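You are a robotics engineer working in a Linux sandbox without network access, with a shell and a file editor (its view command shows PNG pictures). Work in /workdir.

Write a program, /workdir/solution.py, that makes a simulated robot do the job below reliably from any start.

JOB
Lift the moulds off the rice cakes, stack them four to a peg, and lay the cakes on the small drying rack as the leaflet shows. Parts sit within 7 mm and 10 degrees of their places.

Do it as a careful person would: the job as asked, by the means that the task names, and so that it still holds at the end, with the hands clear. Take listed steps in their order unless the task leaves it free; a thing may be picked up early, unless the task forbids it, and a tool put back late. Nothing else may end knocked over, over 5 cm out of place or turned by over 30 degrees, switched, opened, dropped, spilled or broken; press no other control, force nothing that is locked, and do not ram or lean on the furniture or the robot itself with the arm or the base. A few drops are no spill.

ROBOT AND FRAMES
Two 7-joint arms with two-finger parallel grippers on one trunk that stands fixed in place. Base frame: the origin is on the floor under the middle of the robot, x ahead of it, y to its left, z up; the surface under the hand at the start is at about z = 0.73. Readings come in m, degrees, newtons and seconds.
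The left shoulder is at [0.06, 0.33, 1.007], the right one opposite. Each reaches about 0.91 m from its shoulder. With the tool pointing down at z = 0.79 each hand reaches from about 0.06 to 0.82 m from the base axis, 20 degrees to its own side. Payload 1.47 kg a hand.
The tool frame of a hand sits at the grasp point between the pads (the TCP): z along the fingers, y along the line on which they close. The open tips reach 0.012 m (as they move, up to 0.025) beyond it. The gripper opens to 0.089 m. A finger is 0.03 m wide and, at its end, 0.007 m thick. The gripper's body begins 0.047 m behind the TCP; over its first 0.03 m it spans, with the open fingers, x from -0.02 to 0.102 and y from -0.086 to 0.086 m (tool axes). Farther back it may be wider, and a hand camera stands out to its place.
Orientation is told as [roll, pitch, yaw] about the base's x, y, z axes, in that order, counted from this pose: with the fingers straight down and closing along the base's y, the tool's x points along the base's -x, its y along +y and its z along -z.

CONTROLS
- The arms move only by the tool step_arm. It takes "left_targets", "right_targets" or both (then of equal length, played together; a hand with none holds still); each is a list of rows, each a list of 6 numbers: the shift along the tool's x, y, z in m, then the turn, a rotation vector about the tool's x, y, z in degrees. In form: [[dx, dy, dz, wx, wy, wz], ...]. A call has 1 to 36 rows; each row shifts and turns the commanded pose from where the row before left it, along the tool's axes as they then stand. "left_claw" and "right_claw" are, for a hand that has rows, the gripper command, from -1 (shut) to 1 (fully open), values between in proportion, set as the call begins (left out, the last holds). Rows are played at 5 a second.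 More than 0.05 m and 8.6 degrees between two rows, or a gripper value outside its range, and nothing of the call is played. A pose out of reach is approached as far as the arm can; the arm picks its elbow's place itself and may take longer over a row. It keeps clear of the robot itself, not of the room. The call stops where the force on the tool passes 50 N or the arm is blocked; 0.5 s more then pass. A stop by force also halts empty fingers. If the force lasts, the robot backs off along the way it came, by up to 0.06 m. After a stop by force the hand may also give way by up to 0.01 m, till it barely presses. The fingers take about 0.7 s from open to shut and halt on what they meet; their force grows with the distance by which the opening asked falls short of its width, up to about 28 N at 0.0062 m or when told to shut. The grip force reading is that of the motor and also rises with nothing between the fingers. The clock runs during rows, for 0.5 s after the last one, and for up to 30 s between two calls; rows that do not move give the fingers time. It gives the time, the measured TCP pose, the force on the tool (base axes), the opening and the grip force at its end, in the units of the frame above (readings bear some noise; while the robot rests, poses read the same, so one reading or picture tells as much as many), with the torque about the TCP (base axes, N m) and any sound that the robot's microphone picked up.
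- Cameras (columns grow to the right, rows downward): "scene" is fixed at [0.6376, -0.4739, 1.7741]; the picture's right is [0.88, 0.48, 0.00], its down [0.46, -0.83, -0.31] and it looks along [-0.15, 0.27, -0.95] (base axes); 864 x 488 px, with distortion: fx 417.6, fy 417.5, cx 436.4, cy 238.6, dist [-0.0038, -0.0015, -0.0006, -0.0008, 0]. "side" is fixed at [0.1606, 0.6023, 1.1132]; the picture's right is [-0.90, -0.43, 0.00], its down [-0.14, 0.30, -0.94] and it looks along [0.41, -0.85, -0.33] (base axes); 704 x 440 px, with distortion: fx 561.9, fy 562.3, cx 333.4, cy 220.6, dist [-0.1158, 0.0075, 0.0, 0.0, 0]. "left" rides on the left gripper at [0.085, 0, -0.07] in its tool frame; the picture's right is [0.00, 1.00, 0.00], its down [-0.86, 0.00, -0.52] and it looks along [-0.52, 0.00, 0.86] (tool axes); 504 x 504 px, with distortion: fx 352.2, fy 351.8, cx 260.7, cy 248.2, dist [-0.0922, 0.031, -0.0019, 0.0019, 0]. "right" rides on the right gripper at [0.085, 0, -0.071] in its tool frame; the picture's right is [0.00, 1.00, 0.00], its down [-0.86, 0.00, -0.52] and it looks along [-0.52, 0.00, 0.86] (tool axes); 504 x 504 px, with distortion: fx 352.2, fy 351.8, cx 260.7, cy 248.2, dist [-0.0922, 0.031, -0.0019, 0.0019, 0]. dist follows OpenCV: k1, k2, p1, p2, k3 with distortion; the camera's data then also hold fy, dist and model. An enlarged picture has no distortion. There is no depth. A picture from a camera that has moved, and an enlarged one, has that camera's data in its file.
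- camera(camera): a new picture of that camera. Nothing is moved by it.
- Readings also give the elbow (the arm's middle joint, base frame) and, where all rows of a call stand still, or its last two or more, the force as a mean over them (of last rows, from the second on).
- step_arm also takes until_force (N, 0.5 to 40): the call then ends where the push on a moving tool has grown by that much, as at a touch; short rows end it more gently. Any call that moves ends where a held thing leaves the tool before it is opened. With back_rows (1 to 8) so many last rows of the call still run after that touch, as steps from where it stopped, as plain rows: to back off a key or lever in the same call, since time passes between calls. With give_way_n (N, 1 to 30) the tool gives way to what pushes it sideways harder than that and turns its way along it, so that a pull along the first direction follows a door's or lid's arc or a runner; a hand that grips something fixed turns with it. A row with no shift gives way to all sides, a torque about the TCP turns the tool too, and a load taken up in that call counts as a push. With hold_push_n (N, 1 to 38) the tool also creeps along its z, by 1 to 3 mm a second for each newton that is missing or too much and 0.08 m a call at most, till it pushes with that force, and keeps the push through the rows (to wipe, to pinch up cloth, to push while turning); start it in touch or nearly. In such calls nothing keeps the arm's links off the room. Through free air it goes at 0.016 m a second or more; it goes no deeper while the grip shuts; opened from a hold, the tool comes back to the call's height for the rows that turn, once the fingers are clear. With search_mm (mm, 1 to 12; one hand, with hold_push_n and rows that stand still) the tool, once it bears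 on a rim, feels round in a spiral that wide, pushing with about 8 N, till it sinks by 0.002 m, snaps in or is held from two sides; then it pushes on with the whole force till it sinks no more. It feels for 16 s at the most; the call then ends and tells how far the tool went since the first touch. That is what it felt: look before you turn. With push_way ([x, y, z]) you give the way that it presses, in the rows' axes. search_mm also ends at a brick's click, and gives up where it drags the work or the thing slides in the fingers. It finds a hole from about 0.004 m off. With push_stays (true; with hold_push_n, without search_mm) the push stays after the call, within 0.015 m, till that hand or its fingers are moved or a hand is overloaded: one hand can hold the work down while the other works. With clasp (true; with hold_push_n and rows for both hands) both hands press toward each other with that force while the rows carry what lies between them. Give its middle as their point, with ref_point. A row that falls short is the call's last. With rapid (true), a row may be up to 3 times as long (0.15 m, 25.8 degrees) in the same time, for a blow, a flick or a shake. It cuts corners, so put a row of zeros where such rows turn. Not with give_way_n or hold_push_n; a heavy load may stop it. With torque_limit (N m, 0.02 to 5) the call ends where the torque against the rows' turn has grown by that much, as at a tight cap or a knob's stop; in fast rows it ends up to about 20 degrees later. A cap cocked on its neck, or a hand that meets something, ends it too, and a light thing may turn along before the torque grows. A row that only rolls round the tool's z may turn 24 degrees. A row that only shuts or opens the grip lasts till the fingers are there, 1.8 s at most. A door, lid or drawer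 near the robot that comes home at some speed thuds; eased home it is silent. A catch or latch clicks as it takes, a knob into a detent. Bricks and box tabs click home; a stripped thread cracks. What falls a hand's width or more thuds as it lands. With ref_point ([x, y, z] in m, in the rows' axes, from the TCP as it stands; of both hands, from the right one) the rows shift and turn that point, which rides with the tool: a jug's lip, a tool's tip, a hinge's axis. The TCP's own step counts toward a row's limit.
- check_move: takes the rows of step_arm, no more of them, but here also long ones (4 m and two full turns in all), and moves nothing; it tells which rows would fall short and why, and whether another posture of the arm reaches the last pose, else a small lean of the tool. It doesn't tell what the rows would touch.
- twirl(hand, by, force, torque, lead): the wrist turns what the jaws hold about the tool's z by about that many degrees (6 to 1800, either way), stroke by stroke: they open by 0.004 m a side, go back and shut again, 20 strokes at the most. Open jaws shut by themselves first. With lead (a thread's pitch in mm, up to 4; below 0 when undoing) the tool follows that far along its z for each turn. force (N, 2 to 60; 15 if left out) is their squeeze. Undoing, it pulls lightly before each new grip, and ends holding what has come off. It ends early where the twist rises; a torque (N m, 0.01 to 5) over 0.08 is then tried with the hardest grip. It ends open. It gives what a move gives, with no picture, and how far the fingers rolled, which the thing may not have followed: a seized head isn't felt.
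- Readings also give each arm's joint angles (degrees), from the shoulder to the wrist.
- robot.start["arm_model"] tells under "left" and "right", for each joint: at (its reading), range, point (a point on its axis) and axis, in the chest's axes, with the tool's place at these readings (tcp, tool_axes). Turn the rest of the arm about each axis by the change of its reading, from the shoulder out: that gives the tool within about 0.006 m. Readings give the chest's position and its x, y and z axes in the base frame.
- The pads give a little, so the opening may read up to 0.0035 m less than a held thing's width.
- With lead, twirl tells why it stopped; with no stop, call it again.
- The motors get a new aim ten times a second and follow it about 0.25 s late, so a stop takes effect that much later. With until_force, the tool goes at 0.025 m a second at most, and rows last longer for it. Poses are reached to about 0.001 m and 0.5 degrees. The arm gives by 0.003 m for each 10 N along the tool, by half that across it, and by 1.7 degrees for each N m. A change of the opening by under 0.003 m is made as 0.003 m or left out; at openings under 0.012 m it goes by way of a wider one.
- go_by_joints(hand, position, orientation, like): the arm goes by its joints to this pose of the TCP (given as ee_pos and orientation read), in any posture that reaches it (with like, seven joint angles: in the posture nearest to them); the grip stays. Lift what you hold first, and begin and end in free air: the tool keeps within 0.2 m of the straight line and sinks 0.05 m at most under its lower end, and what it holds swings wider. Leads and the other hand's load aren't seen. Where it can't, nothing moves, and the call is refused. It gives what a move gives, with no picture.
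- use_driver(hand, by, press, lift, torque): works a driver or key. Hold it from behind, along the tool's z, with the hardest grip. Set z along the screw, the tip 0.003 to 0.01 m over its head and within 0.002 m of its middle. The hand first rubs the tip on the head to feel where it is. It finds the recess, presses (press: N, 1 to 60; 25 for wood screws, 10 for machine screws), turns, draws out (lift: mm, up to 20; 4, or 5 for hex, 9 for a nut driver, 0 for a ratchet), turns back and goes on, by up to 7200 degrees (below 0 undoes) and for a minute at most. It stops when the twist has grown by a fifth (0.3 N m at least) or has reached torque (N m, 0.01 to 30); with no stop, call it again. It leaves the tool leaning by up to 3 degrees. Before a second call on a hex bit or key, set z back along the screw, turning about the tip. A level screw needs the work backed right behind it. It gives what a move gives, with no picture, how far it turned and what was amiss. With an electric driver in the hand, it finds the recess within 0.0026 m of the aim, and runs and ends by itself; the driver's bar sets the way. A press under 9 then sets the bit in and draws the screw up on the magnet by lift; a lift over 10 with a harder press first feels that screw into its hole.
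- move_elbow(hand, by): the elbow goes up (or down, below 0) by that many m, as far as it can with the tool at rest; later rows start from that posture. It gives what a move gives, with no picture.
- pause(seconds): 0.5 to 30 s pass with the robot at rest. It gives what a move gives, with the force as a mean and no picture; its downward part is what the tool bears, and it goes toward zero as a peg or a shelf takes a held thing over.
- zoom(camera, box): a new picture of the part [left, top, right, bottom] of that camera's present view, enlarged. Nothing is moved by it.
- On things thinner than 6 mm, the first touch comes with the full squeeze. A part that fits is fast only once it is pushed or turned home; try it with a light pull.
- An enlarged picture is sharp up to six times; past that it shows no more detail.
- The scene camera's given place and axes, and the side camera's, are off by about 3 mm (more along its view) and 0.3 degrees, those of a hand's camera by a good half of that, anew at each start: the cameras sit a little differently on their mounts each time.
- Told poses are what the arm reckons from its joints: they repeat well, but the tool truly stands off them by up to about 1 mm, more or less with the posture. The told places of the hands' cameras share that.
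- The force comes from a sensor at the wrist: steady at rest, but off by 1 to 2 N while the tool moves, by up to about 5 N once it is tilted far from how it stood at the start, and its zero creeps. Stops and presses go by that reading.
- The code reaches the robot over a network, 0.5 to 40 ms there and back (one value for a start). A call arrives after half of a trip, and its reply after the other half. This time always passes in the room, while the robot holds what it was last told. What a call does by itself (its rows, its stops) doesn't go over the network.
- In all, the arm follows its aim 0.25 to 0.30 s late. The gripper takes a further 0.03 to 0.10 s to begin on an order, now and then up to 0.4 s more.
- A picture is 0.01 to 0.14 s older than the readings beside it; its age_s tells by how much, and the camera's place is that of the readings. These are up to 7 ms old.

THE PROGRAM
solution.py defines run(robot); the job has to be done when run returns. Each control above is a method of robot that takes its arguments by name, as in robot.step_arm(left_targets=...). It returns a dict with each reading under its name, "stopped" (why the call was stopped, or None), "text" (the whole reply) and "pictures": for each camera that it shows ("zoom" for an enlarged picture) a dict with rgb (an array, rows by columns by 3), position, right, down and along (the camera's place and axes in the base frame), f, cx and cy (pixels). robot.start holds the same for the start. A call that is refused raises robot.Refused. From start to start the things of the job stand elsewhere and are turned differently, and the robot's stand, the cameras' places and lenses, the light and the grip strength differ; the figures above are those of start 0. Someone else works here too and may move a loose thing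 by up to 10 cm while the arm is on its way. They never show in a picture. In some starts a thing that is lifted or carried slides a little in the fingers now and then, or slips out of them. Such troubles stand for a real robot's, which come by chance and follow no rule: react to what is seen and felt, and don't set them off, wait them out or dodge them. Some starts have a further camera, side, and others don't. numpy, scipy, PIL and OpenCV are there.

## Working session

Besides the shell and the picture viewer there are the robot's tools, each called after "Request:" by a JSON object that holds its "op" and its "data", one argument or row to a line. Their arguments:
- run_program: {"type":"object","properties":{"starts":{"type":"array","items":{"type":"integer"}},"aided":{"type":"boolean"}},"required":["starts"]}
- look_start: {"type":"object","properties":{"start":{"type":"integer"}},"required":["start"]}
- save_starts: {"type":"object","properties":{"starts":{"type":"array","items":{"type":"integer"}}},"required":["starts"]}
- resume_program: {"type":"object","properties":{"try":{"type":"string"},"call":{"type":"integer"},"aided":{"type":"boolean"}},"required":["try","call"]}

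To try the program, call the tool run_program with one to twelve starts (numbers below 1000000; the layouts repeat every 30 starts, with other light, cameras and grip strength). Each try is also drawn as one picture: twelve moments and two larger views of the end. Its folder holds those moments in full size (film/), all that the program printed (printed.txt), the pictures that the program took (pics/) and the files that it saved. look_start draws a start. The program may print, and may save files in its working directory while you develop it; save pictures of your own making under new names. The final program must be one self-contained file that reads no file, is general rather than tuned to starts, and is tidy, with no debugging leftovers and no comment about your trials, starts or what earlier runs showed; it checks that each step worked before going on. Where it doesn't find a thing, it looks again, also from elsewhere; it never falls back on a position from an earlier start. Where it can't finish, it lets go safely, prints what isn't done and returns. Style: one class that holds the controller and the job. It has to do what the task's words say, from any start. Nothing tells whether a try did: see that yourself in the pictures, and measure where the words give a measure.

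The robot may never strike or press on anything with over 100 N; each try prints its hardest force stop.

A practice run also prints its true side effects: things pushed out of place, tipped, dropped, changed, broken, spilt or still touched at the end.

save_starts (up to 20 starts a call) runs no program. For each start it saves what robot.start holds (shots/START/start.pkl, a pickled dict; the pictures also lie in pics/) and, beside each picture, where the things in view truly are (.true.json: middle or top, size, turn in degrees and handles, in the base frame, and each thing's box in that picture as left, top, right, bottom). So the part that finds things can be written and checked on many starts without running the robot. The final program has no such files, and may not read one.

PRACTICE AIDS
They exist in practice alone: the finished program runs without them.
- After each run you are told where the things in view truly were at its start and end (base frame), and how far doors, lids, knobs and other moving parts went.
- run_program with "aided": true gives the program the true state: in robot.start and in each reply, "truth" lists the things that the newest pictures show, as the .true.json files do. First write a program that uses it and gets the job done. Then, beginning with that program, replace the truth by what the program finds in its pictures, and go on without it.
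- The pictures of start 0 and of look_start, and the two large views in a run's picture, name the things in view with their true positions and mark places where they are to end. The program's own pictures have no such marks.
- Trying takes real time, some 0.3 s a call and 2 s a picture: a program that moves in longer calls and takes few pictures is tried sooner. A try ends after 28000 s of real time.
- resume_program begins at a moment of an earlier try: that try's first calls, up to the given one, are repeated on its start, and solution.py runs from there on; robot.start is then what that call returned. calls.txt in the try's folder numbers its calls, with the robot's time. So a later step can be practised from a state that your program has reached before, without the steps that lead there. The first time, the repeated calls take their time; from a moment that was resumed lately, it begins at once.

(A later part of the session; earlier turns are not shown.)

View /workdir/runs/012_start3/film.png

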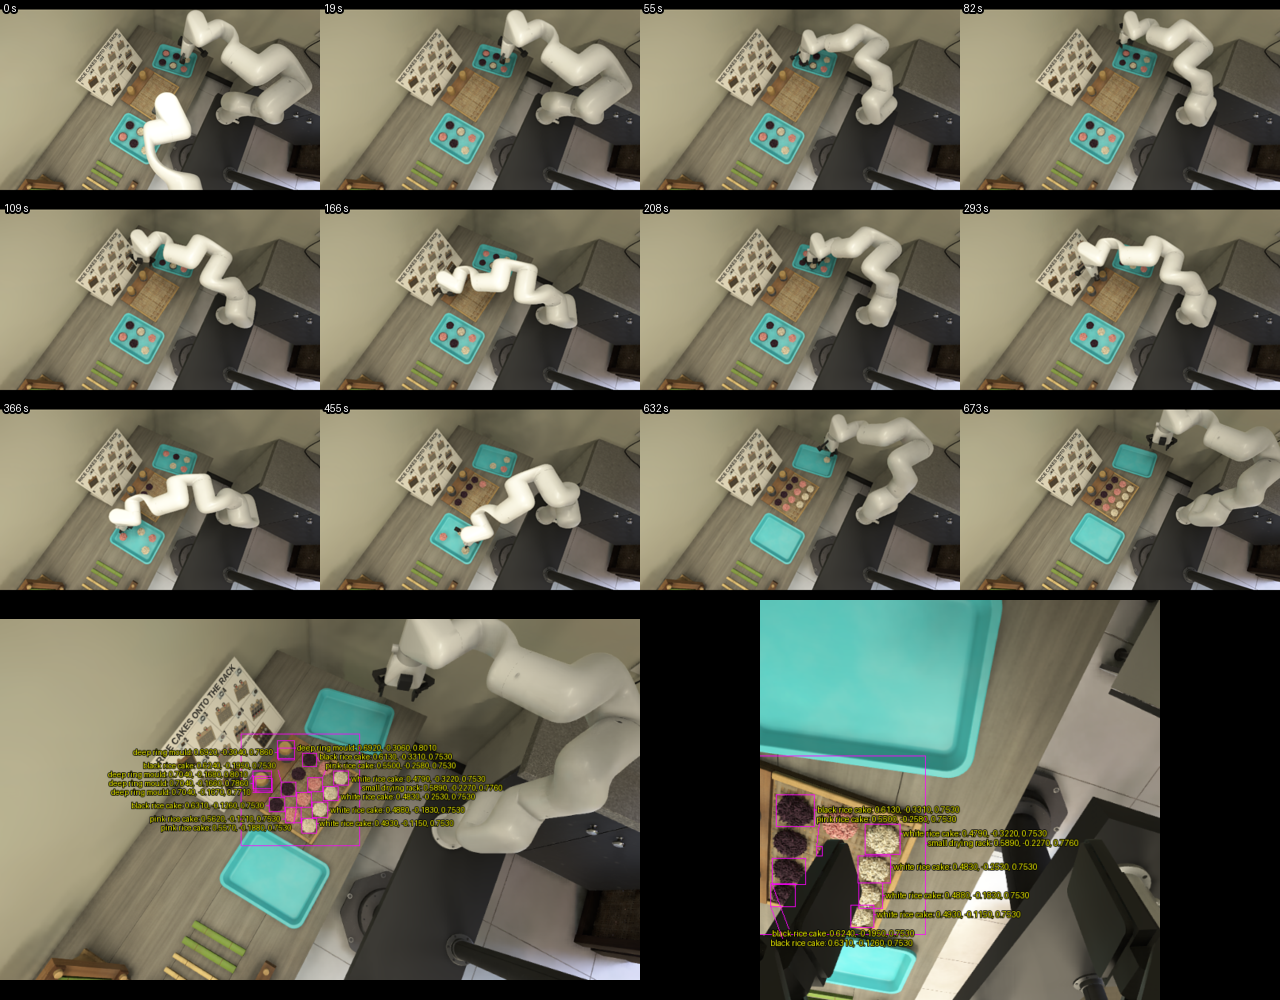

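```bash
cd /workdir && wc -l w/job.py w/dbg.py && sed -n 1,420p w/job.py
```

```text
 1029 w/job.py
   69 w/dbg.py
 1098 total
"""Stack the ring moulds on the rack's pegs and lay the rice cakes on its mat.

Lengths are in metres and heights count from the table top. A frame is (x, y, angle in
radians) on the table. A pose is (x, y, z, yaw, tilt) of a tool, with angles in degrees.
"""

from itertools import combinations
from types import SimpleNamespace as Record

import cv2
import numpy as np
from scipy.optimize import linear_sum_assignment
from scipy.spatial.transform import Rotation


class RiceCakeJob:
    """Finds the parts by camera and moves them one at a time, in the leaflet's order."""

    TABLE = 0.73
    WORK_MIDDLE, WORK_HALF = np.array([0.55, -0.17]), np.array([0.35, 0.65])
    TRAY_HALF, TRAY_CORNER, TRAY_FLOOR, TRAY_RIM = np.array([0.154, 0.111]), 0.035, 0.003, 0.028

    # The rack's frame has its origin in the middle and its y axis toward the pegs.
    RACK_HALF, RACK_TOP = np.array([0.155, 0.150]), 0.018
    MAT_MIDDLE, MAT_HALF, MAT_TOP = np.array([0.0, -0.034]), np.array([0.143, 0.104]), 0.014
    PEGS, PEG_TOP = np.array([[-0.070, 0.110], [0.070, 0.110]]), 0.092

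    # The leaflet: moulds in pairs, then the cakes row by row, beginning at the pegs.
    MOULDS_PER_PEG = 4
    ROWS = {"black": 0.0345, "pink": -0.0345, "white": -0.104}
    COLUMNS = (-0.1045, -0.035, 0.035, 0.1045)
    KINDS = ("mould", *ROWS)
    TOLERANCE = 0.0045

    # Jaw openings: wide to approach, tight as asked, held as reached, loose to let go.
    MOULD = Record(radius=0.02925, height=0.015, wide=0.071, tight=0.054, held=0.0585,
                   loose=0.066, tip_gap=0.0025, guard=6.0, tilt_cost=4.0)
    CAKE = Record(radius=0.025, height=0.018, wide=0.064, tight=0.043, held=0.043,
                  loose=0.056, tip_gap=0.0004, guard=3.0, tilt_cost=25.0)
    MOULD_WALL = 0.003

    FULL_OPENING, PALM, CAMERA = 0.089, 0.047, np.array([0.085, 0.0, -0.070])
    CARRY_HEIGHT, CLOSE_LOOK = 0.130, 0.026
    YAWS = np.arange(30.0, 331.0, 7.5)
    TILTS = np.array([0.0, 4.0, 8.0, 12.0, 16.0, -4.0, -8.0, -12.0, -16.0])
    MAX_TRANSFERS = 60

    CIRCLE = np.array([(np.cos(a), np.sin(a)) for a in np.radians(np.arange(0, 360, 6))])
    SCATTER = np.random.default_rng(0).normal(size=(1000, 5))

    def __init__(self, robot):
        self.robot, self.reading = robot, robot.start
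        self.arms = [self.new_arm(name) for name in ("left", "right")]
        self.active = self.held = self.rack = self.weave = None
        self.trays, self.borders, self.parts, self.casts = [], [], [], {}
        self.stacks = [0] * len(self.PEGS)
        self.written_off = dict.fromkeys(self.KINDS, 0)
        self.slots = [Record(kind="mould", local=local, peg=peg, level=level,
                             base=self.RACK_TOP + level * self.MOULD.height)
                      for level in range(self.MOULDS_PER_PEG) for peg, local in enumerate(self.PEGS)]
        self.slots += [Record(kind=kind, local=np.array([x, y]), base=self.MAT_TOP)
                       for kind, y in self.ROWS.items() for x in self.COLUMNS]

    # ------------------------------------------------------------------ geometry

    @staticmethod
    def to_local(frame, points):
        cos, sin = np.cos(frame[2]), np.sin(frame[2])
        return (points[..., :2] - frame[:2]) @ np.array([[cos, -sin], [sin, cos]])

    @staticmethod
    def to_base(frame, points):
        cos, sin = np.cos(frame[2]), np.sin(frame[2])
        return points @ np.array([[cos, sin], [-sin, cos]]) + frame[:2]

    @staticmethod
    def outside(points, half, corner=0.0):
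        """Signed distance from a centred rectangle with rounded corners."""
        beyond = np.abs(points) - half + corner
        return np.linalg.norm(np.maximum(beyond, 0), axis=-1) + np.minimum(beyond.max(-1), 0) - corner

    @staticmethod
    def apart(first, second):
        return np.linalg.norm(first[..., :2] - second[..., :2], axis=-1)

    @staticmethod
    def grid(half, step):
        counts = np.round(np.asarray(half) / step).astype(int)
        return np.dstack(np.meshgrid(*(np.arange(-n, n + 1) * step for n in counts)))

    @staticmethod
    def ramp(values, zero, one):
        return np.clip((values - zero) / (one - zero), 0, 1)

    def at_height(self, places, height):
        return np.concatenate([places, np.zeros_like(places[..., :1]) + self.TABLE + height], -1)

    def shape(self, kind):
        return self.MOULD if kind == "mould" else self.CAKE

    def on_rack(self, place):
        return self.outside(self.to_local(self.rack, place), self.RACK_HALF) < 0

    def support(self, place):
        """Height of the surface at a place."""
        if self.on_rack(place):
            on_mat = self.outside(self.to_local(self.rack, place) - self.MAT_MIDDLE, self.MAT_HALF) < 0
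            return self.MAT_TOP if on_mat else self.RACK_TOP
        in_tray = any(self.outside(self.to_local(tray, place), self.TRAY_HALF) < 0 for tray in self.trays)
        return self.TRAY_FLOOR if in_tray else 0.0

    # ------------------------------------------------------------------ arm control

    def new_arm(self, name):
        model = self.reading["arm_model"][name]
        joints = np.array(model["point"])
        hand = np.array(model["tcp"]) - joints[4]
        length = hand @ np.array(model["tool_axes"])[:, 2]
        arm = Record(name=name, shoulder=joints[0] + self.reading["chest position"],
                     stretch=np.linalg.norm(joints[3] - joints[0]) + np.linalg.norm(joints[4] - joints[3]),
                     hand_length=length, wrist_offset=np.sqrt(hand @ hand - length ** 2), mount=np.zeros(6))
        place, _ = self.measured(arm)
        # The yaw is kept unwrapped, so that a turn never runs into the last joint's stop.
        yaw = self.bearing(arm, place) + 180 + model["axis"][6][2] * model["at"][6]
        arm.pose = np.r_[place, yaw, 0.0]
        self.resync(arm)
        return arm

    def read(self, arm, what):
        return self.reading[f"{arm.name}_{what}"]

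    def measured(self, arm):
        turn = Rotation.from_euler("xyz", self.read(arm, "orientation"), degrees=True)
        return np.array(self.read(arm, "ee_pos")), turn.as_matrix() * [-1, 1, -1]

    def resync(self, arm):
        place, arm.axes = self.measured(arm)
        _, tilt, yaw = self.read(arm, "orientation")
        arm.pose = np.r_[place, yaw + 360 * round((arm.pose[3] - yaw) / 360), tilt]

    @staticmethod
    def bearing(arm, place):
        way = place[..., :2] - arm.shoulder[:2]
        return np.degrees(np.arctan2(way[..., 1], way[..., 0]))

    @staticmethod
    def tool_axes(yaw, tilt):
        angles = np.stack(np.broadcast_arrays(tilt, yaw), -1)
        turn = Rotation.from_euler("yz", angles.reshape(-1, 2), degrees=True)
        return turn.as_matrix().reshape(angles.shape[:-1] + (3, 3)) * [-1, 1, -1]

    def tool_poses(self, point, offset, yaw, tilt):
        """Poses that bring the given offset in the tool's frame to a point."""
        places = point - (self.tool_axes(yaw, tilt) @ offset[..., None])[..., 0]
        return np.stack(np.broadcast_arrays(*np.moveaxis(places, -1, 0), yaw, tilt), -1)

    def raised(self, poses, by=None):
        """The poses moved up by a distance, or else to the carrying height."""
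        poses = np.array(poses)
        poses[..., 2] = poses[..., 2] + by if by else np.maximum(poses[..., 2], self.TABLE + self.CARRY_HEIGHT)
        return poses

    def move(self, arm, *goals, opening=None, guard=None, step=0.04):
        """Go straight from goal to goal; tell whether the last one was reached."""
        poses, start = [], arm.pose
        for goal in goals:
            way = goal - start
            rows = max(np.linalg.norm(way[:3]) / step, np.hypot(*way[3:]) / 8)
            shares = np.r_[0.4, np.ones(int(rows + 0.2)), 0.4]
            poses += list(start + np.outer(np.cumsum(shares) / shares.sum(), way))
            start = goal
        poses.append(start)
        options = {"until_force": guard} if guard else {}
        if opening:
            options[f"{arm.name}_claw"] = 2 * opening / self.FULL_OPENING - 1
        for first in range(0, len(poses), 36):
            rows = []
            for pose in poses[first:first + 36]:
                axes = self.tool_axes(*pose[3:])
                turn = Rotation.from_matrix(arm.axes.T @ axes).as_rotvec(degrees=True)
                rows.append(np.r_[(pose[:3] - arm.pose[:3]) @ arm.axes, turn].round(7).tolist())
                arm.pose, arm.axes = pose, axes
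            self.reading = self.robot.step_arm(**{f"{arm.name}_targets": rows}, **options)
            place, axes = self.measured(arm)
            twist = np.degrees(Rotation.from_matrix(axes.T @ arm.axes).magnitude())
            if self.reading["stopped"] or np.linalg.norm(place - arm.pose[:3]) > 0.005 or twist > 2:
                self.resync(arm)
                return False
        return True

    def set_jaws(self, arm, opening):
        self.move(arm, arm.pose, opening=opening)
        self.reading = self.robot.pause(seconds=0.5)

    def rise(self, arm):
        """Leave straight upward, slowly at first."""
        if arm.pose[2] < self.TABLE + self.CLOSE_LOOK + 0.02:
            if not self.move(arm, self.raised(arm.pose, self.CLOSE_LOOK), step=0.008):
                return False
        return arm.pose[2] > self.TABLE + self.CARRY_HEIGHT - 0.005 or self.move(arm, self.raised(arm.pose))

    def raise_elbow(self, arm):
        try:
            self.reading = self.robot.move_elbow(hand=arm.name, by=0.4)
        except self.robot.Refused:
            return
        self.resync(arm)

    def travel(self, arm, goal, opening=None):
        """Go to a pose above everything on the table, with the other arm out of the way."""
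        if self.active not in (None, arm.name):
            self.park(next(other for other in self.arms if other is not arm))
        self.active = arm.name
        for _ in range(3):
            if self.rise(arm):
                if abs(self.read(arm, "joint angles")[2]) > 35 and not self.held:
                    self.raise_elbow(arm)
                if self.move(arm, *self.detour(arm.pose, goal), goal, opening=opening):
                    return True
            if self.held and self.reading["stopped"]:
                return False
            self.raise_elbow(arm)
        return False

    def detour(self, start, goal):
        """A waypoint nearer the robot, if the straight way would pass close to the leaflet."""
        path = np.linspace(start, goal, 15)
        room = self.headroom(path)
        if room.min() > min(room[0], room[-1], 0.01) - 0.003:
            return []
        return [path[room.argmin()] + [room.min() - 0.04, 0, 0, 0, 0]]

    def park(self, arm):
        left, right = self.trays
        place = np.array([0.45, left[1] + 0.35] if arm.name == "left" else [min(right[0] - 0.1, 0.42), right[1]])
        yaw = self.bearing(arm, place)
        self.active = None
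        self.travel(arm, np.r_[self.at_height(place, 0.28), np.clip(arm.pose[3], yaw + 50, yaw + 310), 0])
        self.active = None

    # ------------------------------------------------------------------ room for the hand

    @staticmethod
    def tip(opening):
        """How far the fingertips reach beyond the tool's origin."""
        return 0.0255 - 2.97 * (opening - 0.0227) ** 2

    def finger_points(self, opening):
        half, tip = opening / 2, self.tip(opening)
        pad = [(x, half + y, tip - z) for x in np.linspace(-0.015, 0.015, 5)
               for y in (0, 0.007) for z in (0, 0.012, 0.025, 0.04)]
        back = [(x, half + 0.0135, tip - z) for x in (-0.009, 0, 0.009) for z in (0.008, 0.02, 0.035)]
        return np.array(pad + back)

    def hand_points(self, opening):
        link = [(x, opening / 2 + 0.02 + 0.028 * share, self.tip(opening) - 0.045 - 0.033 * share)
                for x in (-0.012, 0.012) for share in np.linspace(0, 1, 4)]
        palm = [(x, y, -self.PALM) for x in (-0.02, 0.005, 0.03) for y in (0, 0.018, 0.036, 0.052)]
        camera = [(x, 0.016, z) for x, z in ((0.07, -0.078), (0.09, -0.065), (0.11, -0.09), (-0.055, -0.08))]
        wrist = [(x, y, -0.25) for x, y in ((-0.06, 0), (0, 0.06), (0.06, 0))]
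        side = np.vstack([self.finger_points(opening), link, palm, camera, wrist])
        return np.vstack([side, side * [1, -1, 1]])

    def carried(self, poses, points):
        return poses[..., None, :3] + points @ self.tool_axes(poses[..., 3], poses[..., 4]).swapaxes(-1, -2)

    def clearance(self, poses, opening, spot):
        """Least gap from the hand to the trays, the rack and the parts around a spot."""
        points = self.carried(poses, self.hand_points(opening))
        height = points[..., 2] - self.TABLE
        local = self.to_local(self.rack, points)
        frame = np.maximum(self.outside(local, self.RACK_HALF), -self.outside(local - self.MAT_MIDDLE, self.MAT_HALF))
        gaps = [np.maximum(height - self.RACK_TOP, frame)] if spot.base < self.RACK_TOP else []
        wall = 0.009 + 0.019 * self.ramp(height, self.TRAY_RIM, self.TRAY_FLOOR)
        for tray in self.trays:
            edge = self.outside(self.to_local(tray, points), self.TRAY_HALF, self.TRAY_CORNER)
            gaps.append(np.maximum(height - self.TRAY_RIM, np.maximum(edge, -edge - wall)))
        posts = [(peg, self.MOULD.radius, self.PEG_TOP) for peg in self.to_base(self.rack, self.PEGS)]
        posts += [(part.place, part.shape.radius, part.base + part.shape.height) for part in self.parts]
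        for middle, radius, top in posts:
            if 0.012 < self.apart(middle, spot.place) < 0.17:
                gaps.append(np.maximum(height - top, self.apart(points, middle) - radius))
        return np.min(gaps, axis=(0, -1))

    def headroom(self, poses):
        """Least gap from the hand to the wall and to the leaflet, which leans behind the work."""
        points = self.carried(poses, self.hand_points(self.MOULD.wide))
        lean = 0.45 * (points[..., 2] - self.TABLE)
        aside, behind = [], []
        for frame, half in self.borders:
            ahead = np.array([np.cos(frame[2]), -np.sin(frame[2])])
            axis = np.argmax(np.abs(ahead))
            local = self.to_local(frame, points)
            aside.append(np.abs(local[..., 1 - axis]) - half[1 - axis])
            behind.append(half[axis] + lean - local[..., axis] * np.sign(ahead[axis]))
        leaflet = np.take_along_axis(np.array(behind), np.argmin(aside, 0)[None], 0)[0]
        wall = points[..., 1] - self.trays[1][1] + self.TRAY_HALF[1] + 0.04
        return np.minimum(leaflet, wall).min(-1)

    def strain(self, arm, poses):
        """Cost of poses near the ends of the arm's range or the edges of the room."""
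        high = self.raised(poses)
        down = self.tool_axes(high[..., 3], high[..., 4])[..., 2]
        wrist = high[..., :3] - arm.hand_length * down - arm.shoulder
        along = (wrist * down).sum(-1)
        across = np.linalg.norm(wrist - along[..., None] * down, axis=-1) - arm.wrist_offset
        slack = arm.stretch - np.hypot(along, across)
        turn = np.abs(poses[..., 3] - self.bearing(arm, poses) - 180)
        cost = (5 * self.ramp(slack, 0.04, 0.005) ** 2 + 3 * self.ramp(turn, 120, 150) ** 2
                + 5 * self.ramp(np.linalg.norm(wrist[..., :2], axis=-1), 0.3, 0.15) ** 2
                + 5 * np.maximum(1 - self.headroom(poses) / 0.02, 0) ** 2)
        return np.where(slack > 0.005, cost, np.inf)

    # ------------------------------------------------------------------ planning

    def grip_offsets(self, shape, tilts):
        """A part's middle in the tool's frame, with the fingertips just above its support."""
        lean, tip = np.radians(tilts), self.tip(shape.held)
        below = shape.tip_gap + tip * np.cos(lean) + 0.015 * np.abs(np.sin(lean)) - shape.height / 2
        way = np.stack([-(tip - 0.006) * np.sin(lean), 0 * lean, -below], -1)
        return (way[..., None, :] @ self.tool_axes(0, tilts))[..., 0, :]

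    def stances(self, arm, spot, shape, opening, tilts, offsets):
        """Poses that hold a part at a spot, by tilt and yaw, with their costs."""
        middle = self.at_height(spot.place, spot.base + shape.height / 2)
        poses = self.tool_poses(middle, offsets[:, None], self.bearing(arm, middle) + self.YAWS, tilts[:, None])
        cost = self.strain(arm, poses) + (shape.tilt_cost * (tilts / 16) ** 2)[:, None]
        if np.isfinite(cost).any():
            room = self.clearance(poses, opening, spot)
            cost += np.where(room > 0, 20 * self.ramp(room, 0.006, 0) ** 2, np.inf)
        return poses, cost

    def spot(self, slot):
        return Record(place=self.to_base(self.rack, slot.local), base=slot.base)

    def occupant(self, slot):
        place = self.spot(slot).place
        return next((part for part in self.parts
                     if part.kind == slot.kind and self.apart(part.place, place) < self.TOLERANCE), None)

    def open_slots(self, kind):
        return [slot for slot in self.slots if slot.kind == kind
                and (slot.level >= self.stacks[slot.peg] if kind == "mould" else not self.occupant(slot))]

    def loose_parts(self, kind):
        placed = [self.occupant(slot) for slot in self.slots if slot.kind == kind != "mould"]
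        return [part for part in self.parts if part.kind == kind and not any(part is other for other in placed)]

    def missing(self, kind):
        return max(len(self.open_slots(kind)) - len(self.loose_parts(kind)), 0)

    def in_the_way(self, place, shape, ignored=None):
        return [part for part in self.parts if part is not ignored
                and self.apart(part.place, place) < part.shape.radius + shape.radius]

    def route(self, arm, part, picks, slot, puts):
        """The cheapest pair of stances with the same tilt."""
        (pick_poses, pick_cost), (put_poses, put_cost) = picks, puts
        pick_cost = pick_cost + np.abs(pick_poses[..., 3] - arm.pose[3]) / 120 + (arm.name != self.active)
        cost = pick_cost[:, :, None] + put_cost[:, None]
        cost += np.abs(pick_poses[:, :, None, 3] - put_poses[:, None, :, 3]) / 60
        tilt, yaw, _ = best = np.unravel_index(cost.argmin(), cost.shape)
        return Record(arm=arm, part=part, slot=slot, pose=pick_poses[tilt, yaw], cost=cost[best])

    def plan(self, kind):
        """Pair the loose parts of a kind with its open slots; return the transfer to do first."""
        shape, slots = self.shape(kind), self.open_slots(kind)
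        parts = [part for part in self.loose_parts(kind) if not any(
            other.kind == "mould" for other in self.in_the_way(part.place, shape, part) if kind != "mould")]
        if not (parts and slots):
            return None
        offsets = self.grip_offsets(shape, self.TILTS)
        routes = np.empty((len(self.arms), len(parts), len(slots)), object)
        for arm, table in zip(self.arms, routes):
            puts = [self.stances(arm, self.spot(slot), shape, shape.loose, self.TILTS, offsets) for slot in slots]
            for part, row in zip(parts, table):
                picks = self.stances(arm, part, shape, shape.wide, self.TILTS, offsets)
                row[:] = [self.route(arm, part, picks, slot, put) for slot, put in zip(slots, puts)]
        cost = np.minimum(np.vectorize(lambda route: route.cost)(routes), 1000)
        pairs = [routes[cost[:, i, j].argmin(), i, j] for i, j in zip(*linear_sum_assignment(cost.min(0)))]
        pairs = [route for route in pairs if np.isfinite(route.cost)]
        return min(pairs, key=lambda route: (route.slot.base, route.cost), default=None)

    # ------------------------------------------------------------------ pictures

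    def view(self, camera, picture):
        """A picture as brightness and two colour differences that are zero on the table."""
        red, green, blue = cv2.split(np.log(self.blur(picture["rgb"].astype(np.float32), 0.6) + 8))
        warm, purple = self.casts.get(camera, (0.18, -0.12))
        return Record(camera=camera, position=np.array(picture["position"]),
                      axes=np.array([picture[way] for way in ("right", "down", "along")]),
                      focal=np.array([picture["f"], picture.get("fy", picture["f"])]),
                      centre=np.array([picture["cx"], picture["cy"]]), lens=picture.get("dist", np.zeros(5)),
                      light=(red + green + blue) / 3, warm=red - blue - warm,
                      purple=red + blue - 2 * green - purple, free=np.ones_like(red))

    def look(self, arm):
        """A view from a hand's camera, without the pixels that show the hand."""
        reply = self.robot.camera(camera=arm.name)
        self.reading = {**self.reading, **reply}
        view = self.view(arm.name, reply["pictures"][arm.name])
        view.tcp, view.tool = self.measured(arm)
        self.remount(view, arm.mount)
        half = self.read(arm, "grip_width") / 2
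        link = [(x, y, z) for x in (-0.017, 0.017)
                for y, z in ((half, -0.012), (half + 0.025, -0.012), (0.09, -self.PALM), (0.02, -self.PALM))]
        for points in (self.finger_points(2 * half), np.array(link)):
            for side in (-1, 1):
                self.hide(view, view.tcp + points * [1, side, 1] @ view.tool.T)
        view.free[-28:] = 0
        return view

    @staticmethod
    def remount(view, mount):
        """Correct a view by its camera's shift and turn on the hand."""
        view.position = view.position + view.tool @ mount[:3]
        view.axes = Rotation.from_rotvec(view.tool @ mount[3:]).apply(view.axes)

    def calibrate(self, views):
        """The camera's shift and turn that make its views agree on where the moulds lie."""
```

```bash
cd /workdir && sed -n 420,760p w/job.py
```

```text
        """The camera's shift and turn that make its views agree on where the moulds lie."""
        def drift(view, part):
            ray = self.at_height(part.place, part.base + part.shape.height) - view.position
            motion = np.hstack([view.tool, np.cross(view.tool.T, ray).T])
            return motion[:2] - np.outer(ray[:2] / ray[2], motion[2])

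        sightings = [(view, part) for view in views for part in self.parts_in(view) if part.kind == "mould"]
        rows, misses = [np.diag(np.repeat([0.3, 0.25], 3))], [np.zeros(6)]
        for first, second in combinations(sightings, 2):
            if self.apart(first[1].place, second[1].place) < 0.015:
                rows.append(drift(*first) - drift(*second))
                misses.append(second[1].place - first[1].place)
        return np.linalg.lstsq(np.vstack(rows), np.concatenate(misses), rcond=None)[0]

    def look_over(self, place, height, tilt=24.0, aside=0.0, turn=0.0, arms=None):
        """Look with a hand's camera from a height over a place, or from so far aside of it."""
        choices = []
        for arm in [self.held.arm] if self.held else arms or self.arms:
            yaws = self.bearing(arm, place) + self.YAWS
            inward = (arm.shoulder[:2] - place) / self.apart(arm.shoulder, place)
            for short in (0.0, 0.04, 0.08):
                eyes = place + aside * self.tool_axes(yaws, 0)[:, :2, 0] + short * inward
                poses = self.tool_poses(self.at_height(eyes, height), self.CAMERA, yaws, tilt)
                cost = self.strain(arm, poses) + np.abs(np.abs(yaws - arm.pose[3]) - turn) / 60
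                cost += 150 * short + 2 * (arm.name != self.active)
                choices.append((cost.min(), arm, poses[cost.argmin()]))
        cost, arm, pose = min(choices, key=lambda choice: choice[0])
        if cost > 40:
            return None
        self.travel(arm, pose, None if self.held else self.FULL_OPENING)
        view = self.look(arm)
        self.hide_held(view)
        return view

    @staticmethod
    def project(view, points):
        seen = (points - view.position) @ view.axes.T
        flat = np.clip(seen[..., :2] / np.maximum(seen[..., 2:], 1e-3), -1.3, 1.3)
        spread = (flat ** 2).sum(-1, keepdims=True)
        k1, k2, p1, p2 = view.lens[:4]
        skew = np.array([p2, p1])
        bent = flat * (1 + k1 * spread + k2 * spread ** 2 + 2 * (flat @ skew)[..., None]) + skew * spread
        return view.centre + view.focal * bent

    def sample(self, view, image, points):
        pixels = self.project(view, points).astype(np.float32)
        values = cv2.remap(image, pixels.reshape(-1, *pixels.shape[-2:]), None, cv2.INTER_LINEAR)
        return values.reshape(pixels.shape[:-1] + image.shape[2:])

    def hide(self, view, points):
        hull = cv2.convexHull(self.project(view, points).astype(np.int32))
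        cv2.fillConvexPoly(view.free, hull, 0)
        cv2.polylines(view.free, [hull], True, 0, 7)

    def hide_post(self, view, place, radius, low, high):
        self.hide(view, np.vstack([self.at_height(place + radius * self.CIRCLE, height) for height in (low, high)]))

    def hide_held(self, view):
        if self.held:
            place, low = self.held_place(view)
            self.hide_post(view, place, self.held.shape.radius + 0.003, low, low + self.held.shape.height)

    def held_place(self, view):
        middle = view.tcp + view.tool @ self.held.offset
        return middle[:2], middle[2] - self.TABLE - self.held.shape.height / 2

    @staticmethod
    def blur(image, sigma):
        return cv2.GaussianBlur(image, (0, 0), sigma)

    def best_fit(self, score, guess, spread, rounds=5):
        """Maximise a score by ever narrower samples around the best values so far."""
        guess, spread = np.array(guess, float), np.array(spread, float)
        for _ in range(rounds):
            tries = guess + spread * self.SCATTER[:30 * len(guess) ** 2, :len(guess)]
            best = tries[np.argsort(score(tries))[-10:]]
            guess, spread = best.mean(0), best.std(0) + 0.25 * spread
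        return guess

    def match(self, image, pattern, frame, turns, step):
        """Find a centred pattern in a plan centred on a frame; return its frame and correlation."""
        size = np.array(pattern.shape[::-1])
        best = None
        for turn in turns:
            turned = cv2.warpAffine(pattern, cv2.getRotationMatrix2D((size - 1) / 2, -turn, 1), size)
            _, peak, _, corner = cv2.minMaxLoc(cv2.matchTemplate(image, turned, cv2.TM_CCORR))
            if best is None or peak > best[0]:
                best = peak, np.array(corner), turn, turned
        peak, corner, turn, turned = best
        under = image[corner[1]:corner[1] + size[1], corner[0]:corner[0] + size[0]]
        energy = (under[turned != 0] ** 2).sum() * (turned[under != 0] ** 2).sum()
        shift = (corner + (size - image.shape[::-1]) / 2) * step
        return np.r_[self.to_base(frame, shift), frame[2] + np.radians(turn)], peak / np.sqrt(energy + 1e-6)

    # ------------------------------------------------------------------ trays and rack

    def locate(self, view, tint, model, height, frame, reach, turns, step):
        """Find the frame at which the edges of a model fit those of a tint."""
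        pattern = model(self.grid((0.23, 0.23), step)).astype(np.float32)
        pattern -= self.blur(pattern, 0.008 / step)
        points = self.at_height(self.to_base(frame, self.grid(reach + np.full(2, 0.23), step)), height)
        seen = self.sample(view, view.free, points)
        plan = self.sample(view, tint, points)
        plan = (plan - self.blur(plan * seen, 0.008 / step) / (self.blur(seen, 0.008 / step) + 1e-3)) * seen
        return self.match(plan, np.where(np.abs(pattern) > 0.01, pattern, 0), frame, turns, step)

    def locate_tray(self, view, place, reach, step):
        def model(cells):
            return self.outside(cells, self.TRAY_HALF, self.TRAY_CORNER) < 0

        turquoise = self.ramp(view.purple + view.warm, -0.3, -0.8)
        tray, fit = self.locate(view, turquoise, model, self.TRAY_RIM, np.r_[place, 0], reach,
                                np.arange(-90, 90, 1.5), step)
        return tray if fit > 0.3 else None

    def locate_rack(self, view, place, reach):
        def model(cells):
            mat = self.outside(cells - self.MAT_MIDDLE, self.MAT_HALF) < 0
            return (self.outside(cells, self.RACK_HALF) < 0) - 0.4 * mat

        wood = self.ramp(view.warm, 0.0, 0.45)
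        rack, _ = self.locate(view, wood, model, self.RACK_TOP, np.r_[place, 0], reach, np.arange(0, 360, 2), 0.004)
        return self.locate(view, wood, model, self.RACK_TOP, rack, 0.008, np.arange(-2, 2.1, 0.25), 0.001)

    def balance_colours(self, view, tray):
        """Take the table around a tray as this camera's neutral colour."""
        cells = self.grid(self.TRAY_HALF + 0.04, 0.004)
        band = np.abs(self.outside(cells, self.TRAY_HALF, self.TRAY_CORNER) - 0.025) < 0.01
        points = self.at_height(self.to_base(tray, cells), 0)
        band &= self.sample(view, view.free, points) > 0.99
        shifts = [float(np.median(self.sample(view, image, points)[band])) for image in (view.warm, view.purple)]
        view.warm, view.purple = view.warm - shifts[0], view.purple - shifts[1]
        self.casts[view.camera] = np.add(self.casts.get(view.camera, (0.18, -0.12)), shifts).tolist()

    def find_layout(self, view):
        """Roughly find both trays and the rack in a fixed camera's view."""
        trays = []
        for _ in range(2):
            tray = self.locate_tray(view, self.WORK_MIDDLE, self.WORK_HALF, 0.005)
            if tray is None:
                return False
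            self.balance_colours(view, tray)
            self.hide_post(view, tray[:2], 0.14, 0, self.TRAY_RIM)
            trays.append(tray)
        self.trays = sorted(trays, key=lambda tray: -tray[1])
        self.rack, fit = self.locate_rack(view, np.mean(trays, 0)[:2], 0.2)
        self.borders = [(self.rack, self.RACK_HALF)] + [(tray, self.TRAY_HALF) for tray in self.trays]
        return fit > 0.15

    def set_rack(self, rack):
        for part in self.parts:
            if self.on_rack(part.place):
                part.place = self.to_base(rack, self.to_local(self.rack, part.place))
        self.rack = rack

    def mat_frame(self):
        return np.r_[self.to_base(self.rack, self.MAT_MIDDLE), self.rack[2]]

    def weave_in(self, view, margin):
        """A plan of the mat's weave with even contrast; zero where no mat shows."""
        cells = self.grid(self.MAT_HALF + margin, 0.001)
        points = self.at_height(self.to_base(self.mat_frame(), cells), self.MAT_TOP)
        light, warm, purple, free = (self.sample(view, image, points)
                                     for image in (view.light, view.warm, view.purple, view.free))
        mat = (self.blur(warm, 2) > 0.15) & (np.abs(purple) < 0.15) & (free > 0.99)
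        seen = cv2.morphologyEx(mat.astype(np.float32), cv2.MORPH_OPEN, np.ones((5, 5)))
        detail = (light - self.blur(light * seen, 3) / (self.blur(seen, 3) + 1e-3)) * seen
        return detail / np.sqrt(self.blur(detail ** 2, 6) / (self.blur(seen, 6) + 1e-3) + 1e-3), cells

    def track_rack(self, view):
        """Refine the rack's frame by its weave; tell whether it still stands where it stood."""
        mat, fit = self.match(self.weave_in(view, 0.12)[0], self.weave, self.mat_frame(),
                              np.arange(-2, 2.1, 0.5), 0.001)
        if fit < 0.3 or self.apart(mat, self.mat_frame()) > 0.01:
            return False
        self.set_rack(np.r_[self.to_base(mat, -self.MAT_MIDDLE), mat[2]])
        return True

    def survey_rack(self, turn=0.0):
        """Find the rack by its outline from straight above, and the parts on and around it."""
        for _ in range(4):
            view = self.look_over(self.rack[:2], 0.40, turn=turn)
            if view is None:
                break
            rack, fit = self.locate_rack(view, self.rack[:2], 0.13)
            shift, turn = self.apart(rack, self.rack), 0.0 if fit > 0.35 else 120.0
            if fit > 0.35:
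                self.set_rack(rack)
                if shift < 0.03:
                    if self.weave is None:
                        weave, cells = self.weave_in(view, 0.01)
                        self.weave = weave * (self.outside(cells, self.MAT_HALF) < -0.004)
                    self.update_parts(view)
                    return True
        return False

    def survey_tray(self, index):
        """Find a tray and its parts from three sides, which also calibrates that side's camera."""
        arm = self.arms[index]
        for turn in (0.0, 120.0, 120.0):
            view = self.look_over(self.trays[index][:2], 0.31, turn=turn, arms=[arm])
            tray = view and self.locate_tray(view, self.trays[index][:2], 0.11, 0.004)
            if tray is not None:
                break
        else:
            return False
        self.trays[index] = tray
        self.balance_colours(view, tray)
        views = [view] + [self.look_over(tray[:2], 0.20, 0.0, 0.07, turn, [arm]) for turn in (80.0, 170.0)]
        views = list(filter(None, views))
        arm.mount = self.calibrate(views)
        for view in views:
            self.remount(view, arm.mount)
        exact = self.locate_tray(views[0], tray[:2], 0.012, 0.001)
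        self.trays[index] = tray if exact is None else exact
        for view in views:
            self.update_parts(view)
        return True

    def count_moulds(self, peg):
        """Count the moulds on a peg by the height of the grey band they make, seen from aside."""
        for turn in (0.0, 90.0, 150.0):
            view = self.look_over(self.to_base(self.rack, self.PEGS[peg]), 0.205, 0.0, 0.14, turn)
            if view is None:
                return
            if not self.track_rack(view) and turn != 90.0:
                if turn == 0.0:
                    self.survey_rack()
                    continue
            place = self.to_base(self.rack, self.PEGS[peg])
            way = view.position[:2] - place
            front = place + self.MOULD.radius * self.CIRCLE[np.argsort(self.CIRCLE @ way)[-7:]]
            step = 0.0005
            heights = np.arange(self.RACK_TOP - 0.008, self.PEG_TOP + 0.012, step)[:, None]
            points = self.at_height(front[:, None] + 0 * heights, heights)
            grey = self.ramp(np.median(self.sample(view, view.warm, points), 0), 0.38, 0.22).sum() * step
            slope = (np.linalg.norm(way) - self.MOULD.radius) / (view.position[2] - self.TABLE - 0.05)
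            count = (grey - self.MOULD_WALL / slope) / self.MOULD.height
            self.stacks[peg] = max(round(count), 0)
            self.update_parts(view)
            if count < 0.3 or abs(count - round(count)) < 0.35:
                return count

    # ------------------------------------------------------------------ parts

    def tints(self, view):
        neutral = self.ramp(np.abs(view.purple), 0.25, 0.12)
        return {"dyed": self.ramp(view.purple, 0.08, 0.25),
                "white": neutral * self.ramp(view.warm, 0.3, 0.05) * self.ramp(view.warm, -0.6, -0.2) + view.light,
                "mould": neutral * self.ramp(view.warm, 0.02, -0.08) * self.ramp(view.warm, -0.65, -0.45)}

    def outline(self, view, places, radii, low, high):
        """Points on the outlines of upright cylinders, by place, radius and direction."""
        facing = (view.position[:2] - places) @ self.CIRCLE.T > 0
        flat = places[:, None, None] + radii[:, None, None] * self.CIRCLE
        return self.at_height(flat, np.where(facing, low, high)[:, None, :, None])

    def outline_steps(self, view, tint, shape, places, base):
        """How much a tint falls off across a part's outline, and where that outline shows."""
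        top = base + shape.height
        if shape is self.MOULD:
            gaps = np.array([0.001, 0.002])
            inner = self.outline(view, places, shape.radius - gaps, top, top)
            outer = self.outline(view, places, shape.radius + gaps, base, top)
        else:
            gaps = np.array([0.001, 0.003, 0.005])
            inner, outer = (self.outline(view, places, shape.radius - 0.001 + side * gaps, base + 0.001, top - 0.0035)
                            for side in (-1, 1))
        seen = self.sample(view, view.free, np.hstack([inner, outer])).min(1) > 0.99
        return self.sample(view, tint, inner).mean(1) - self.sample(view, tint, outer).mean(1), seen

    def cake_kind(self, view, place, base):
        top = self.at_height(place + np.array([0.005, 0.010, 0.015])[:, None, None] * self.CIRCLE,
                             base + self.CAKE.height)
        seen = self.sample(view, view.free, top) > 0.99
        if seen.mean() < 0.3:
            return None
        warm, purple = (np.median(self.sample(view, image, top)[seen]) for image in (view.warm, view.purple))
        if purple > 0.13:
            return "black" if purple - warm > 0.33 else "pink"
        return "white" if purple > -0.15 and -0.25 < warm < 0.2 else None

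    def sight_radius(self, view):
        return 1.1 * (view.position[2] - self.TABLE)

    def blobs(self, view, tint, radii):
        """Places where a tint is stronger between the first two radii than between the last two."""
        step = 0.002
        places = view.position[:2] + self.grid(np.full(2, self.sight_radius(view) + 0.04), step)
        points = self.at_height(places, 0.02)
        seen = self.sample(view, view.free, points)
        values = self.sample(view, tint, points) * seen
        distance = np.linalg.norm(self.grid((0.04, 0.04), step), axis=-1)
        means, usable = [], self.apart(places, view.position) < self.sight_radius(view)
        for inner, outer in zip(radii, radii[1:]):
            band = ((distance >= inner) & (distance < outer)).astype(np.float32)
            share = cv2.filter2D(seen, -1, band / band.sum())
            means.append(cv2.filter2D(values, -1, band / band.sum()) / (share + 1e-3))
            usable &= share > 0.5
        score = (means[0] - means[1]) * usable
        return places[(score > 0.15) & (score == cv2.dilate(score, np.ones((17, 17))))]

    def fit_part(self, view, name, tint, guess):
        shape, base = self.shape(name), self.support(guess)

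        def score(places):
            steps, seen = self.outline_steps(view, tint, shape, places, base)
            return (np.clip(steps, -0.3, 1) * seen).sum(-1) / (seen.sum(-1) + 5)

        kind = "mould" if name == "mould" else self.cake_kind(view, guess, base)
        if kind is None or (kind == "white") != (name == "white"):
            return None
        place = self.best_fit(score, guess, (0.003, 0.003), 4)
        steps, seen = self.outline_steps(view, tint, shape, place[None], base)
        if seen.mean() < 0.6:
            return None
        weak, mean = np.percentile(steps[seen], 25), steps[seen].mean()
        if not (mean > 0.4 if name == "dyed" else weak > 0.27):
            return None
        doubt = (view.position[2] - self.TABLE + self.apart(place, view.position)) / seen.mean() ** 2
        return Record(kind=kind, shape=shape, place=place, base=base, doubt=doubt)

    def parts_in(self, view):
        found = []
        for name, tint in self.tints(view).items():
            radii = (0.0255, 0.0305, 0.037) if name == "mould" else (0.012, 0.025, 0.035)
            for guess in self.blobs(view, tint, radii):
                part = self.fit_part(view, name, tint, guess)
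                if part and not self.twin(part, found):
                    found.append(part)
        return found

    def twin(self, part, others):
        return next((other for other in others
                     if other.kind == part.kind and self.apart(other.place, part.place) < 0.02), None)

    def in_plain_sight(self, view, part):
        points = self.outline(view, part.place[None], np.array([0.012, 0.031]), part.base, part.base + 0.015)
        return (self.apart(part.place, view.position) < self.sight_radius(view) - 0.02
                and self.sample(view, view.free, points).mean() > 0.8)
```

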